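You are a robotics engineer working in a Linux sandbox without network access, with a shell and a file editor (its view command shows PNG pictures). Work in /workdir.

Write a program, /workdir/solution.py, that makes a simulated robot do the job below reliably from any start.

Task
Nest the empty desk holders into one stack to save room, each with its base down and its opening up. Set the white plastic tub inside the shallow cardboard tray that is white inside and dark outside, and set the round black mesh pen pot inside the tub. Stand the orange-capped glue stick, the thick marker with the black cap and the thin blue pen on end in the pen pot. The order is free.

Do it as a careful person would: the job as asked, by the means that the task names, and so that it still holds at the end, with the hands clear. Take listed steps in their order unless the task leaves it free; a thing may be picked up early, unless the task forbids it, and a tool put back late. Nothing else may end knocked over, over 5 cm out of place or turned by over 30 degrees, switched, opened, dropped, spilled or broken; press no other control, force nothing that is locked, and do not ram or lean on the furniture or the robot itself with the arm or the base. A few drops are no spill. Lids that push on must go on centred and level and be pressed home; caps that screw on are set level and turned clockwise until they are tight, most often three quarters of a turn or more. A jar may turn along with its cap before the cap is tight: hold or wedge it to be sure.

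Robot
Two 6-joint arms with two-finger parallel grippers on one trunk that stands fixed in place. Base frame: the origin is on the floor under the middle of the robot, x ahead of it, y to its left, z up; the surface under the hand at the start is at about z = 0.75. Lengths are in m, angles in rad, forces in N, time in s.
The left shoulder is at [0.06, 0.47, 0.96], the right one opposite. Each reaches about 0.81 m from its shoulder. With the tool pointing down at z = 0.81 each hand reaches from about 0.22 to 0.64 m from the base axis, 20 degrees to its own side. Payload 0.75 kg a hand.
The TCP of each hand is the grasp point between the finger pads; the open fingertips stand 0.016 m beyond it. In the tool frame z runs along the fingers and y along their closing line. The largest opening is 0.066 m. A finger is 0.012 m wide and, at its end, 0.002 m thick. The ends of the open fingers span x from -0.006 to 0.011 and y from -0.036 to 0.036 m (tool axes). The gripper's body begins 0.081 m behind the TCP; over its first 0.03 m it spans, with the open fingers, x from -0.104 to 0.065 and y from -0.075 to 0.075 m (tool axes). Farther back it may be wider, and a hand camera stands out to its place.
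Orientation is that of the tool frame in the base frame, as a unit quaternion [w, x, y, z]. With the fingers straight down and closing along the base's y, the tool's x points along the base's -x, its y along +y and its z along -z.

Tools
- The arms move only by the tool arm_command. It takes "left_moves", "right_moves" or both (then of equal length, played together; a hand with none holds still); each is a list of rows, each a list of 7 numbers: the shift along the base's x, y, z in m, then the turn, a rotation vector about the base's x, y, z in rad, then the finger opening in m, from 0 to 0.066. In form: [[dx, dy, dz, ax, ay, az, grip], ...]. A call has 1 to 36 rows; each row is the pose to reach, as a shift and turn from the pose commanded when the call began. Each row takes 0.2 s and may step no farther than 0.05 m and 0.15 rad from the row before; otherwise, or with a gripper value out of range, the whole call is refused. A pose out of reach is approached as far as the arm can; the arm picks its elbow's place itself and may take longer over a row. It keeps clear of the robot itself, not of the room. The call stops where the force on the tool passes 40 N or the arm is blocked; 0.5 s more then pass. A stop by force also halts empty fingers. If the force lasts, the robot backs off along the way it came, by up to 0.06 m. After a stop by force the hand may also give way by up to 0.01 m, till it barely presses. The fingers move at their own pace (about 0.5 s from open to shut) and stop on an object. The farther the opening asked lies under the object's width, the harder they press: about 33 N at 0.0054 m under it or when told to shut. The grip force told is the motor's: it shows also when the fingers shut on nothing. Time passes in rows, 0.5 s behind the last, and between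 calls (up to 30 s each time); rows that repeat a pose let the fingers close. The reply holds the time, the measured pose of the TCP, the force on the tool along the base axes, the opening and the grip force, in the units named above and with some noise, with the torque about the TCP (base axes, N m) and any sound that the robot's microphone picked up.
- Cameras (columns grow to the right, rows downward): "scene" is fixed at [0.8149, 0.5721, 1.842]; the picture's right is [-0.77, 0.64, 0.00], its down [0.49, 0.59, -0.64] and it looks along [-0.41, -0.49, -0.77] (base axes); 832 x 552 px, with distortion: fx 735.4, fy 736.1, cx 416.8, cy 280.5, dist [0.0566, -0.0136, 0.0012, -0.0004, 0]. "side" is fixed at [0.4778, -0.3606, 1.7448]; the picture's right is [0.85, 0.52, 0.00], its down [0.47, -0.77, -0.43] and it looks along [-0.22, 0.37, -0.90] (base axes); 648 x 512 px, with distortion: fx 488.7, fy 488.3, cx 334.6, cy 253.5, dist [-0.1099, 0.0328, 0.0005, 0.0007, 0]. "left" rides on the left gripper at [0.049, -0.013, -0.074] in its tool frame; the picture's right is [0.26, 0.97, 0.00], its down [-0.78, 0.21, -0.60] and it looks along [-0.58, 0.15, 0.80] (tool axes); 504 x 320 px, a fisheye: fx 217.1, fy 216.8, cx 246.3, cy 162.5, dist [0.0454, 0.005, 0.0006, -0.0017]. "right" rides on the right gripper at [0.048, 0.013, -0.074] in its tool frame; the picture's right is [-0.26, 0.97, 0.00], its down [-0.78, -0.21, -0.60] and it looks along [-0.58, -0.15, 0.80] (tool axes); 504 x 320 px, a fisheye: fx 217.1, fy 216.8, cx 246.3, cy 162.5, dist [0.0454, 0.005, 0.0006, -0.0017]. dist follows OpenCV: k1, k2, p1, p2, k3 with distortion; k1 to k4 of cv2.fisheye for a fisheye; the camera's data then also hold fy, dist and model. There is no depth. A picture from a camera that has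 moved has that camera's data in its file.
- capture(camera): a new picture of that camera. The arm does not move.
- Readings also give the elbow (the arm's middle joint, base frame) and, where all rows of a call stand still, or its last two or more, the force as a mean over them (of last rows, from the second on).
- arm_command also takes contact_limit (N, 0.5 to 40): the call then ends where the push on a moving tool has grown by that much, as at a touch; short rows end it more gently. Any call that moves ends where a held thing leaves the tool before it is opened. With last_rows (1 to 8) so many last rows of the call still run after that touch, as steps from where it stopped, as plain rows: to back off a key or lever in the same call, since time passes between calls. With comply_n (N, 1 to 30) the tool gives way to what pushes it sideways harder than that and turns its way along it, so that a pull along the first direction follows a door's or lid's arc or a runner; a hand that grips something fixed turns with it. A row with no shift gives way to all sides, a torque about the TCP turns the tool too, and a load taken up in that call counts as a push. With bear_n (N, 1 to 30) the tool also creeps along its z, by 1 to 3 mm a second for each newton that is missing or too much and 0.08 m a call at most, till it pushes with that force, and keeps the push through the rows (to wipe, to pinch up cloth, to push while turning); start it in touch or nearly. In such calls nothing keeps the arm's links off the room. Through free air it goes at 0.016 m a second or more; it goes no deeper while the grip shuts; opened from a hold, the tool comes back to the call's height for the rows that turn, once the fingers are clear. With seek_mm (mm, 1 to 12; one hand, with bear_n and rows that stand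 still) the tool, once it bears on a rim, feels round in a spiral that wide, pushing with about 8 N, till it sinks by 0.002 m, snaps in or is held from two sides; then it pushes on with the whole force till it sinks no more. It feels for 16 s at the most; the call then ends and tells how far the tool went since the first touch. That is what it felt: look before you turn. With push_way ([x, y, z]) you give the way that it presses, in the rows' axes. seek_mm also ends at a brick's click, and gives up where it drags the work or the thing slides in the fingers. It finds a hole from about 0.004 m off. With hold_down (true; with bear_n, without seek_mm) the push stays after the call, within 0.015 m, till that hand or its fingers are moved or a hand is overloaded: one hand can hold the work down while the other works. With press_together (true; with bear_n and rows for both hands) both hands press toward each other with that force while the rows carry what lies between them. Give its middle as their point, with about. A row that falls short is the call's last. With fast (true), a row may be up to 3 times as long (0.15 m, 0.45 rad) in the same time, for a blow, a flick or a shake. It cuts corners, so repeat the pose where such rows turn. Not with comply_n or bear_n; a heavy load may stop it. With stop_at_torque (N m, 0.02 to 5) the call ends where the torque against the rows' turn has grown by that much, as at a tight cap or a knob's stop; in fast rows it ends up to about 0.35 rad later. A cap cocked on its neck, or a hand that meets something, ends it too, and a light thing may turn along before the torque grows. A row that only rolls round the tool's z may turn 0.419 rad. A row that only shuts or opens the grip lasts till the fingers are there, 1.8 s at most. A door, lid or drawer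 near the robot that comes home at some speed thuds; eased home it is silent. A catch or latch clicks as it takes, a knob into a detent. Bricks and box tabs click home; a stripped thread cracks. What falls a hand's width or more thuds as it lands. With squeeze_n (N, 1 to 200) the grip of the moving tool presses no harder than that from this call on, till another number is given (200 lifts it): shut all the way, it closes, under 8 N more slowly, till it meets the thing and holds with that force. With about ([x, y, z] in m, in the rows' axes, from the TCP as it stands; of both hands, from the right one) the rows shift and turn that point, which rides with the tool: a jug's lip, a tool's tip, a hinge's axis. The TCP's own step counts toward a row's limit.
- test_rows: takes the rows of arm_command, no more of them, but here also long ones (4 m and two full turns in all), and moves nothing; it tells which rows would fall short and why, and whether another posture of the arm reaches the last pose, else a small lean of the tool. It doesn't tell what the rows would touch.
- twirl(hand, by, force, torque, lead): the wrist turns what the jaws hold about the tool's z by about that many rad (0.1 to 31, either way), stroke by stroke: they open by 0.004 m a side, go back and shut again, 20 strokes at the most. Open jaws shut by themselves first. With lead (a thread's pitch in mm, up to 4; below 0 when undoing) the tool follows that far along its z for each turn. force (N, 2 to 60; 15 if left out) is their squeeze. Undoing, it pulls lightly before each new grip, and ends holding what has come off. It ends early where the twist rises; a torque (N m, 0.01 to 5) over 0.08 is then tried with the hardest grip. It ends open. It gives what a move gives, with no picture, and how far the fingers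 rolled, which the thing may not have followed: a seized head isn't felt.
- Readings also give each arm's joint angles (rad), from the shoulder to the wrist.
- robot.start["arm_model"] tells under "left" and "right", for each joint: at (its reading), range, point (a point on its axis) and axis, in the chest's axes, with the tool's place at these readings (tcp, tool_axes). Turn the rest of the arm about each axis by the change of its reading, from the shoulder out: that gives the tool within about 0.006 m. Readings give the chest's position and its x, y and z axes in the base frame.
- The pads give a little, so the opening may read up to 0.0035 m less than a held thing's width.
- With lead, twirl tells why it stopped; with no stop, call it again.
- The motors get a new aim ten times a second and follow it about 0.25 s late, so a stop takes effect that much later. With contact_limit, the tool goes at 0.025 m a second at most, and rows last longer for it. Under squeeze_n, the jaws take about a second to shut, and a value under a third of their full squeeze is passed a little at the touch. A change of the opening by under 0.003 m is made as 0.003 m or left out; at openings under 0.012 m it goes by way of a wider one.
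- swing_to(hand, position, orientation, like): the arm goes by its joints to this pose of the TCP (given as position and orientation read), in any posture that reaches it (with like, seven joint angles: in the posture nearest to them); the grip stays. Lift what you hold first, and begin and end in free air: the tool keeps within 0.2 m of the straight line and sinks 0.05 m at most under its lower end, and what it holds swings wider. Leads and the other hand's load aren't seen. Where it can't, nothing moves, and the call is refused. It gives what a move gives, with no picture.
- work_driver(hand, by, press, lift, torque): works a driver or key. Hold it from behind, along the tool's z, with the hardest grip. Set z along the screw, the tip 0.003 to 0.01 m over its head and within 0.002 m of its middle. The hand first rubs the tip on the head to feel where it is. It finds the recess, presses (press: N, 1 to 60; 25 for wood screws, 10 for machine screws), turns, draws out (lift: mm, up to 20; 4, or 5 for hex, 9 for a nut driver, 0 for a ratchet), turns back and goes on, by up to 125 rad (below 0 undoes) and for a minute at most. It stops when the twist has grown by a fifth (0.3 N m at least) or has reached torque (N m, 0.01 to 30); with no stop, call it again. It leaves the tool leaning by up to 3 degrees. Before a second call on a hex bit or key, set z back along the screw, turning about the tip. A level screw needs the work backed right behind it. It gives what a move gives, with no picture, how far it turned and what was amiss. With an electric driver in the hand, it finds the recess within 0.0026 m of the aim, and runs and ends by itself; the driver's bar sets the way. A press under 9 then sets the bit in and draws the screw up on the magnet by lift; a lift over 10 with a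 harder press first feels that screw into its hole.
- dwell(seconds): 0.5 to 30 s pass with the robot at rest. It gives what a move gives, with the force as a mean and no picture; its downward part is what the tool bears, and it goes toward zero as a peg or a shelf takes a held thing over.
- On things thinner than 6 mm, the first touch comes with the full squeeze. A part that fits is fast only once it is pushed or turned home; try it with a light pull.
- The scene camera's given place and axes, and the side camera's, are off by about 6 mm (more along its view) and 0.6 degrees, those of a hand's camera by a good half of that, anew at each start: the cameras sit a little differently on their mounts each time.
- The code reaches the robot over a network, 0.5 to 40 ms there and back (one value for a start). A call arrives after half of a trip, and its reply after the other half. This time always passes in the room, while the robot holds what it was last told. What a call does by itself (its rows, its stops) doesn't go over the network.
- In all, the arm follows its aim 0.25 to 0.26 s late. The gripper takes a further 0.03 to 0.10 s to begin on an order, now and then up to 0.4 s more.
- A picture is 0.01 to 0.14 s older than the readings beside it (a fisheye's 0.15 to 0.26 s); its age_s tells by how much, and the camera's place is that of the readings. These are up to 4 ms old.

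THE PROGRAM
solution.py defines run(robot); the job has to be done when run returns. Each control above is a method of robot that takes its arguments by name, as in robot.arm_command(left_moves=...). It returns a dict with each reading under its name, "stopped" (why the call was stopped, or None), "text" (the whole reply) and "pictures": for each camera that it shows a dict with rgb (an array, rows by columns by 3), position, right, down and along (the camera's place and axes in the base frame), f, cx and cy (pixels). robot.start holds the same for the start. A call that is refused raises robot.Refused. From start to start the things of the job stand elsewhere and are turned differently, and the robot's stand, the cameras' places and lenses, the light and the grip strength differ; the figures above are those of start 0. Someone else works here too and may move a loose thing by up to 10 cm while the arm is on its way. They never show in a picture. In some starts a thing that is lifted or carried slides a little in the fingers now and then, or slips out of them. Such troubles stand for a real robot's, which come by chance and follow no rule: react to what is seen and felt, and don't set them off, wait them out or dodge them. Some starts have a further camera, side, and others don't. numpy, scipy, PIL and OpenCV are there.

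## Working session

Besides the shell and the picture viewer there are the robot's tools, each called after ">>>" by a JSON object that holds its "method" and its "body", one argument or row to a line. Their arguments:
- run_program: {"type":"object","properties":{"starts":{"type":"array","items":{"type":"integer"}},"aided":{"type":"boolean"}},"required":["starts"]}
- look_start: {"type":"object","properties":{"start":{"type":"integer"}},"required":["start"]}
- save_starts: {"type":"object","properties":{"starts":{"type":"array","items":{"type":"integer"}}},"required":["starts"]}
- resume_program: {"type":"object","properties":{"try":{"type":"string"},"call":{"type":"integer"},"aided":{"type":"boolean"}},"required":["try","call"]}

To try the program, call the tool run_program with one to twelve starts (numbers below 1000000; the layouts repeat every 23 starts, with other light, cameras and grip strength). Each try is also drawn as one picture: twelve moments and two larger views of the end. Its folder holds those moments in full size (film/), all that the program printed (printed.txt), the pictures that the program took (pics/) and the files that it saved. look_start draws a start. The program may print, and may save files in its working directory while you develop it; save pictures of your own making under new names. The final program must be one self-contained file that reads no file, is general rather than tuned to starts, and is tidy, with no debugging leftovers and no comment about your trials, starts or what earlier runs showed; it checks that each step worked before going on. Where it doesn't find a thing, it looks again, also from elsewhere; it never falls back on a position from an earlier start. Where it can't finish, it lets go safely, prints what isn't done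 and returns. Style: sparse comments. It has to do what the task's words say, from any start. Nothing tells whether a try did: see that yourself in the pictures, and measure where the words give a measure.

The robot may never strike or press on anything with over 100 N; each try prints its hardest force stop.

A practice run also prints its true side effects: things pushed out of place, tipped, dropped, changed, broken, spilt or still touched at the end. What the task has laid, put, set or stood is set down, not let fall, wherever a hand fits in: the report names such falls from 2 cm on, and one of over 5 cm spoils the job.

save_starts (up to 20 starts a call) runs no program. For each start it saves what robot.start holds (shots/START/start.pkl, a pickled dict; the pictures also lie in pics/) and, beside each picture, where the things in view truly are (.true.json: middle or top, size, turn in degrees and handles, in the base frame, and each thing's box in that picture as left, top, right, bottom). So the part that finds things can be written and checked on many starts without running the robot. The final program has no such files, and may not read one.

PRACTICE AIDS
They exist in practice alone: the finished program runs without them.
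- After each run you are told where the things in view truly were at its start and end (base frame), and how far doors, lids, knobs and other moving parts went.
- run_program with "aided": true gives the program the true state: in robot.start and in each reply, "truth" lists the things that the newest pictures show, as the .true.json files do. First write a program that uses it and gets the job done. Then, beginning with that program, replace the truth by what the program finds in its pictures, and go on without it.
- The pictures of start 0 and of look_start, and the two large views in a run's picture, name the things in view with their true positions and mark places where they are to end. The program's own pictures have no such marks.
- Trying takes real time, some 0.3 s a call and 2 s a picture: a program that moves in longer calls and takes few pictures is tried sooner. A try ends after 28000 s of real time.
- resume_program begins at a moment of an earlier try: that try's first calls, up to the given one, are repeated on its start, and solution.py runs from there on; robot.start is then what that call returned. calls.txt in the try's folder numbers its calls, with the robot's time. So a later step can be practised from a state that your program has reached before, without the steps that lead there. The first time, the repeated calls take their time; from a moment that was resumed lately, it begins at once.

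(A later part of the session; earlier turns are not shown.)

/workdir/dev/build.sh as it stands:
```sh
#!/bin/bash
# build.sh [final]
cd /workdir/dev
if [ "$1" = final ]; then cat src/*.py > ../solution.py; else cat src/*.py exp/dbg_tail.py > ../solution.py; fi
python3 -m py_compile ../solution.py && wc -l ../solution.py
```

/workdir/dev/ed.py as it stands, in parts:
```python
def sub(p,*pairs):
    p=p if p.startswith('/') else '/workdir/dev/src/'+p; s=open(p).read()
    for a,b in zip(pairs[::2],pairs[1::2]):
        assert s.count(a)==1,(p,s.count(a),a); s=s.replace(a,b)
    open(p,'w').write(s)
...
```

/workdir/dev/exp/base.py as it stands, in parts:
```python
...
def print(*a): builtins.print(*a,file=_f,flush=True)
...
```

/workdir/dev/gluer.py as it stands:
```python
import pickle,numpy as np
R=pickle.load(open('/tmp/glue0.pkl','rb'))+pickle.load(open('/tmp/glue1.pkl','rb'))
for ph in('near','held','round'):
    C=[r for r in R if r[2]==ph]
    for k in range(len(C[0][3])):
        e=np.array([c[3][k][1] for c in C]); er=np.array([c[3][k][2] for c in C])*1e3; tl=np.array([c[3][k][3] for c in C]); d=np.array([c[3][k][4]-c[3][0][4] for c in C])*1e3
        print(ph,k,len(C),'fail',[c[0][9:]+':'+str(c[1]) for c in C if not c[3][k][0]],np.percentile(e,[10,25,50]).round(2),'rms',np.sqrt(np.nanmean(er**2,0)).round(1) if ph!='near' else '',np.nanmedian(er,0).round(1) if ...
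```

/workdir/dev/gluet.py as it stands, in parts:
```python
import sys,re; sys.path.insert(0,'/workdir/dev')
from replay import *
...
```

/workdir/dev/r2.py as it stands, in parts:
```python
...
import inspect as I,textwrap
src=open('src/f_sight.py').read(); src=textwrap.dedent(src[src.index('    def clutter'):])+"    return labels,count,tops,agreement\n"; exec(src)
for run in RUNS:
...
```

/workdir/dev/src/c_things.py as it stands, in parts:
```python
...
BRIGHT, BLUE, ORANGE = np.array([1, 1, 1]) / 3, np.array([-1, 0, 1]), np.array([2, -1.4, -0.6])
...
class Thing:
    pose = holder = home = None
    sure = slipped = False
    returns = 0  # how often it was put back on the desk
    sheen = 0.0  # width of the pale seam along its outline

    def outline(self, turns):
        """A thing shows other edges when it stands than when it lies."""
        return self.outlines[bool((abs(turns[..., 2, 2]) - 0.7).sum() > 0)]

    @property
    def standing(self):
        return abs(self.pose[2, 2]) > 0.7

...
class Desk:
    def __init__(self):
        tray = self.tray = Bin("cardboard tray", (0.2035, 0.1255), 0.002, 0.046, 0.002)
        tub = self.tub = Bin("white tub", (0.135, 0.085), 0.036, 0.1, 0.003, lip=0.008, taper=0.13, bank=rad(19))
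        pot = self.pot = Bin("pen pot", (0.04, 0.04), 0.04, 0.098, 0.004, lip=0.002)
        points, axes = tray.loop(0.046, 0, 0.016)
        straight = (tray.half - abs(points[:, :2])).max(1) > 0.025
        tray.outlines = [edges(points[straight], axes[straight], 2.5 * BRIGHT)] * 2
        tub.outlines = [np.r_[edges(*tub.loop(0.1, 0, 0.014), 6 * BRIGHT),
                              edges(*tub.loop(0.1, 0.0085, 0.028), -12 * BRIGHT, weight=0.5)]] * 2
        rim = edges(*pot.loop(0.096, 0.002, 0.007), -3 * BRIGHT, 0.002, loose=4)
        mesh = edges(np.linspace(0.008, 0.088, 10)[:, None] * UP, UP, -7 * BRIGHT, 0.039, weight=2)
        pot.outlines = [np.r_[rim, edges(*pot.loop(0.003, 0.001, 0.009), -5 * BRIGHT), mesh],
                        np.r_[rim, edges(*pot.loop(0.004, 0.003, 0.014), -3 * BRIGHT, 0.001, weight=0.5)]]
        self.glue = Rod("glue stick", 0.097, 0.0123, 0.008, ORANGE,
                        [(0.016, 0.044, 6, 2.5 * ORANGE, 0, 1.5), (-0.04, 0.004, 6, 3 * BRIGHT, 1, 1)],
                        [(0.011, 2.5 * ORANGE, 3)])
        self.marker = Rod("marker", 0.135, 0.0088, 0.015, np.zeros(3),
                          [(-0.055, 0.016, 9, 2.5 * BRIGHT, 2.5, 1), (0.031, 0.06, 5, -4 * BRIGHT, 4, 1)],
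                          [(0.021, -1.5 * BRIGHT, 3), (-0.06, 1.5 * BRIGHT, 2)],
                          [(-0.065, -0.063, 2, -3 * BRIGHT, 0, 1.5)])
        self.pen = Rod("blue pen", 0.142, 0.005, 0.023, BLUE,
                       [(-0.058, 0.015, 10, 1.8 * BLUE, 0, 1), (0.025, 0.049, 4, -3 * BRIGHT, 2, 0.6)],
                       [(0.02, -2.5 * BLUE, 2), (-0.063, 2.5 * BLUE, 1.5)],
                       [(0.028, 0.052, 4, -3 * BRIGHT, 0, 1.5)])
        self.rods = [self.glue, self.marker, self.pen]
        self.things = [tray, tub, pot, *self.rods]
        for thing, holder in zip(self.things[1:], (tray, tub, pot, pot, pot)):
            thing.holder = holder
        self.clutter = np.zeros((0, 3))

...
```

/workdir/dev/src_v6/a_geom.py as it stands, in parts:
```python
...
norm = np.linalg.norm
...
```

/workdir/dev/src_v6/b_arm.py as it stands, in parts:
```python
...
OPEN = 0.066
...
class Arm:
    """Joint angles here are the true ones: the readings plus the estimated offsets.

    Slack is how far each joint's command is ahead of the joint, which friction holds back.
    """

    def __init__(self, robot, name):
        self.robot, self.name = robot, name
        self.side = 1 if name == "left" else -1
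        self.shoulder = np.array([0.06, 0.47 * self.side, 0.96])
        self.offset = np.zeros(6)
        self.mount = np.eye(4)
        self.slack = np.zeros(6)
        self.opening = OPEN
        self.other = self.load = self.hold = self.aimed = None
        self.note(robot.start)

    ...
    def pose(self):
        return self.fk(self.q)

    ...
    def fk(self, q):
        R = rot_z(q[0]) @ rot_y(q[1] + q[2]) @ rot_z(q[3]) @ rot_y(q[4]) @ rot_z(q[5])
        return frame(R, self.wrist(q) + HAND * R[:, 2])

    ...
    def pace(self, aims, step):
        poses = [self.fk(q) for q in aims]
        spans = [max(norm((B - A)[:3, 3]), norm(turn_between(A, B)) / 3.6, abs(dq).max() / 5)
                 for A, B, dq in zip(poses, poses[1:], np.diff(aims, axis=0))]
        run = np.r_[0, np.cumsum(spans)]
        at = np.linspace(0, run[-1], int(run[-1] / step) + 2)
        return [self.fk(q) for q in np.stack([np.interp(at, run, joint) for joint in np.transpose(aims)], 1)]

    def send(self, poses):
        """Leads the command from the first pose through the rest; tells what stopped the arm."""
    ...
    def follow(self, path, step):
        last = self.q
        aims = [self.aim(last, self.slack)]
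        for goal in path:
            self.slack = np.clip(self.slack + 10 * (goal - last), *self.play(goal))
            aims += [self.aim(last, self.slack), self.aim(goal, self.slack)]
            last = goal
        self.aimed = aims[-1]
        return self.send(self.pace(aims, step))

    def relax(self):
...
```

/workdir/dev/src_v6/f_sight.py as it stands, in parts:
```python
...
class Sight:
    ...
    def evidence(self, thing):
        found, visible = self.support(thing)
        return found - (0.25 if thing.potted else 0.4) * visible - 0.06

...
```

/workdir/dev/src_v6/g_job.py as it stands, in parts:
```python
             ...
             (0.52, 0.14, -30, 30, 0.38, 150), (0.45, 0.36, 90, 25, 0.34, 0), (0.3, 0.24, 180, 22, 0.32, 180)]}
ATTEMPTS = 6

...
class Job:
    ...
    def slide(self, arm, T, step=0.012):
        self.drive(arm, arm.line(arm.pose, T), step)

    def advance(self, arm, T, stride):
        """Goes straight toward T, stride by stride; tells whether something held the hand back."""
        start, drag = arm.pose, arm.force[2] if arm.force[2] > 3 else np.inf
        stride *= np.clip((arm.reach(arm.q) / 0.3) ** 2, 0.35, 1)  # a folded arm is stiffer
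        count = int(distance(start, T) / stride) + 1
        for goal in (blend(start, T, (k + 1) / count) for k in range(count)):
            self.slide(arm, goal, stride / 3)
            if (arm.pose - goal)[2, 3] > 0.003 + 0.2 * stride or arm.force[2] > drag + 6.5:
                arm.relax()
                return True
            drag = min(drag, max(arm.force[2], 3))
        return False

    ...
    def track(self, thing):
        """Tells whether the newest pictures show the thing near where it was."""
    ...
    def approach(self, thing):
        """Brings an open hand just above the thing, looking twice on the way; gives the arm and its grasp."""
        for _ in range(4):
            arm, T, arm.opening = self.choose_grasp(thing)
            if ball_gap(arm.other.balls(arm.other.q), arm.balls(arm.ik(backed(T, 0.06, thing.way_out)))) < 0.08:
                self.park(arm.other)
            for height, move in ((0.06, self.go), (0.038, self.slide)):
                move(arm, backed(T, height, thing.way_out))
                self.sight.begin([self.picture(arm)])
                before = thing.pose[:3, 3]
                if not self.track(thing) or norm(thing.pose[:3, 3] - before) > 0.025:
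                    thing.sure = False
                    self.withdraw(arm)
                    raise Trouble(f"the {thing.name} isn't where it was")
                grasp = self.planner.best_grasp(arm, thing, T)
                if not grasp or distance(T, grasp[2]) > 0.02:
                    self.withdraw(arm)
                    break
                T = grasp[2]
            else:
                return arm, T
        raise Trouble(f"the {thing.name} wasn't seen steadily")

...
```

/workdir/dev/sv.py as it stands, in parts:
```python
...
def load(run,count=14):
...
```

```bash
cd /workdir/dev; cat > /tmp/e4.py <<'EOF'
import sys; sys.path.insert(0,'/workdir/dev')
from ed import *
sub('f_sight.py','(0.25 if thing.potted else 0.4)','(0.25 if thing.potted or thing is self.desk.glue else 0.4)')
sub('c_things.py','''                        [(0.011, 2.5 * ORANGE, 3)])
''','''                        [(0.011, 2.5 * ORANGE, 3)])
        self.glue.sheen = 0.0025
''','''    returns = 0  # how often it was put back on the desk
''','''    returns = 0  # how often it was put back on the desk
    overlooked = 0  # how often a close look failed to show it
''')
sub('g_job.py','''                if not self.track(thing) or norm(thing.pose[:3, 3] - before) > 0.025:
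                    thing.sure = False
''','''                seen = self.track(thing) or thing.overlooked >= 3  # then the views from all round have to do
                if not seen or norm(thing.pose[:3, 3] - before) > 0.025:
                    thing.sure, thing.overlooked = False, thing.overlooked + (not seen)
''','''        start, drag = arm.pose, arm.force[2] if arm.force[2] > 3 else np.inf
''','''        start, drag, trail = arm.pose, arm.force[2] if arm.force[2] > 3 else np.inf, 0.004
''','''            self.slide(arm, goal, stride / 3)
            if (arm.pose - goal)[2, 3] > 0.003 + 0.2 * stride or arm.force[2] > drag + 6.5:
''','''            trail = np.clip(arm.lag, 0.001, trail)
            self.slide(arm, goal, stride / 3)
            if arm.lag > trail + 0.002 + 0.2 * stride or arm.force[2] > drag + 6.5:
''','ATTEMPTS = 6','ATTEMPTS = 9')
sub('b_arm.py','''        self.aimed = aims[-1]
        return self.send(self.pace(aims, step))
''','''        stopped = self.send(self.pace(aims, step))
        self.aimed, self.lag = aims[-1], (self.pose - self.fk(last))[2, 3]
        return stopped
''','''        self.slack = np.zeros(6)
        self.opening = OPEN
''','''        self.slack, self.lag = np.zeros(6), 0.0
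        self.opening = OPEN
''','''which friction holds back.
''','''which friction holds back.
    Lag is how far above its goal the last move ended.
''')
EOF
python3 /tmp/e4.py; python3 - <<'EOF'
import re
s=open('/workdir/dev/gluet.py').read()
s=re.sub(r"VAR=.*","VAR=[None,(.0125,.0475,0,.002,.011),(.0123,.0485,0,.003,.011),(.0123,.0485,.15,.0025,.011)]",s,count=1)
open('/workdir/dev/gluet.py','w').write(s)
EOF
export OMP_NUM_THREADS=1 OPENBLAS_NUM_THREADS=1; (DBG=/tmp/r1.txt timeout 560 python3 gluet.py 1 &  timeout 560 python3 gluet.py 0; wait); python3 gluer.py; python3 - <<'EOF'
import pickle,numpy as np
R=pickle.load(open('/tmp/glue0.pkl','rb'))+pickle.load(open('/tmp/glue1.pkl','rb'))
for r,n,ph,row in R:
    if row[0][1]<.15: print(r,n,ph,np.round([x[1] for x in row],2))
EOF
```

```text
near 0 28 fail ['119:142'] [0.18 0.28 0.42] rms   0.3 diff [0. 0. 0.]
near 1 28 fail ['119:142'] [0.15 0.26 0.43] rms   0.3 diff [1.  2.1 0. ]
near 2 28 fail ['119:142'] [0.16 0.31 0.43] rms   0.4 diff [1.5 1.5 0. ]
near 3 28 fail ['119:142'] [0.21 0.29 0.42] rms   0.3 diff [1.1 0.5 0.2]
held 0 21 fail [] [0.42 0.58 0.75] rms [ 1.5  8.  31.2] [-0.6  1.   0.8] 2.1 diff [0. 0. 0.]
held 1 21 fail [] [0.43 0.54 0.69] rms [ 1.4  8.  31.3] [-0.5  1.2  0.5] 1.9 diff [2.  1.8 1.2]
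held 2 21 fail [] [0.47 0.62 0.79] rms [ 1.4  8.  31.2] [-0.7  1.2  0.9] 1.7 diff [0.7 1.  0.6]
held 3 21 fail [] [0.38 0.5  0.68] rms [ 1.5  8.1 31.4] [-0.7  1.4  0.7] 2.5 diff [0.6 1.8 1.3]
round 0 31 fail [] [0.87 1.1  1.38] rms [0.5 1.2 2.7] [-0.1  0.3  2.2] 1.4 diff [0. 0. 0.]
round 1 31 fail [] [0.81 1.02 1.31] rms [0.5 1.1 2.6] [-0.2  0.4  2.1] 1.2 diff [0.6 0.6 0.8]
round 2 31 fail [] [0.92 1.16 1.42] rms [0.7 1.2 2.7] [-0.1  0.3  2.2] 1.4 diff [1.4 0.4 0.3]
round 3 31 fail [] [0.96 1.15 1.43] rms [0.5 1.1 2. ] [0.  0.4 1.5] 1.6 diff [0.6 0.7 1.7]
022_start128 113 near [0.09 0.05 0.11 0.12]
022_start128 124 near [0.05 0.01 0.08 0.08]
022_start128 135 near [0.04 0.05 0.03 0.09]
017_start105 120 held [0.07 0.08 0.06 0.06]
017_start105 124 held [0.03 0.03 0.03 0.04]
```

```bash
cd /workdir/dev; sed -i 's/(0.25 if thing.potted or thing is self.desk.glue else 0.4)/(0.25 if thing.potted or thing is self.desk.glue and thing.standing else 0.4)/' src/f_sight.py; ./build.sh
```

```text
1603 ../solution.py
```

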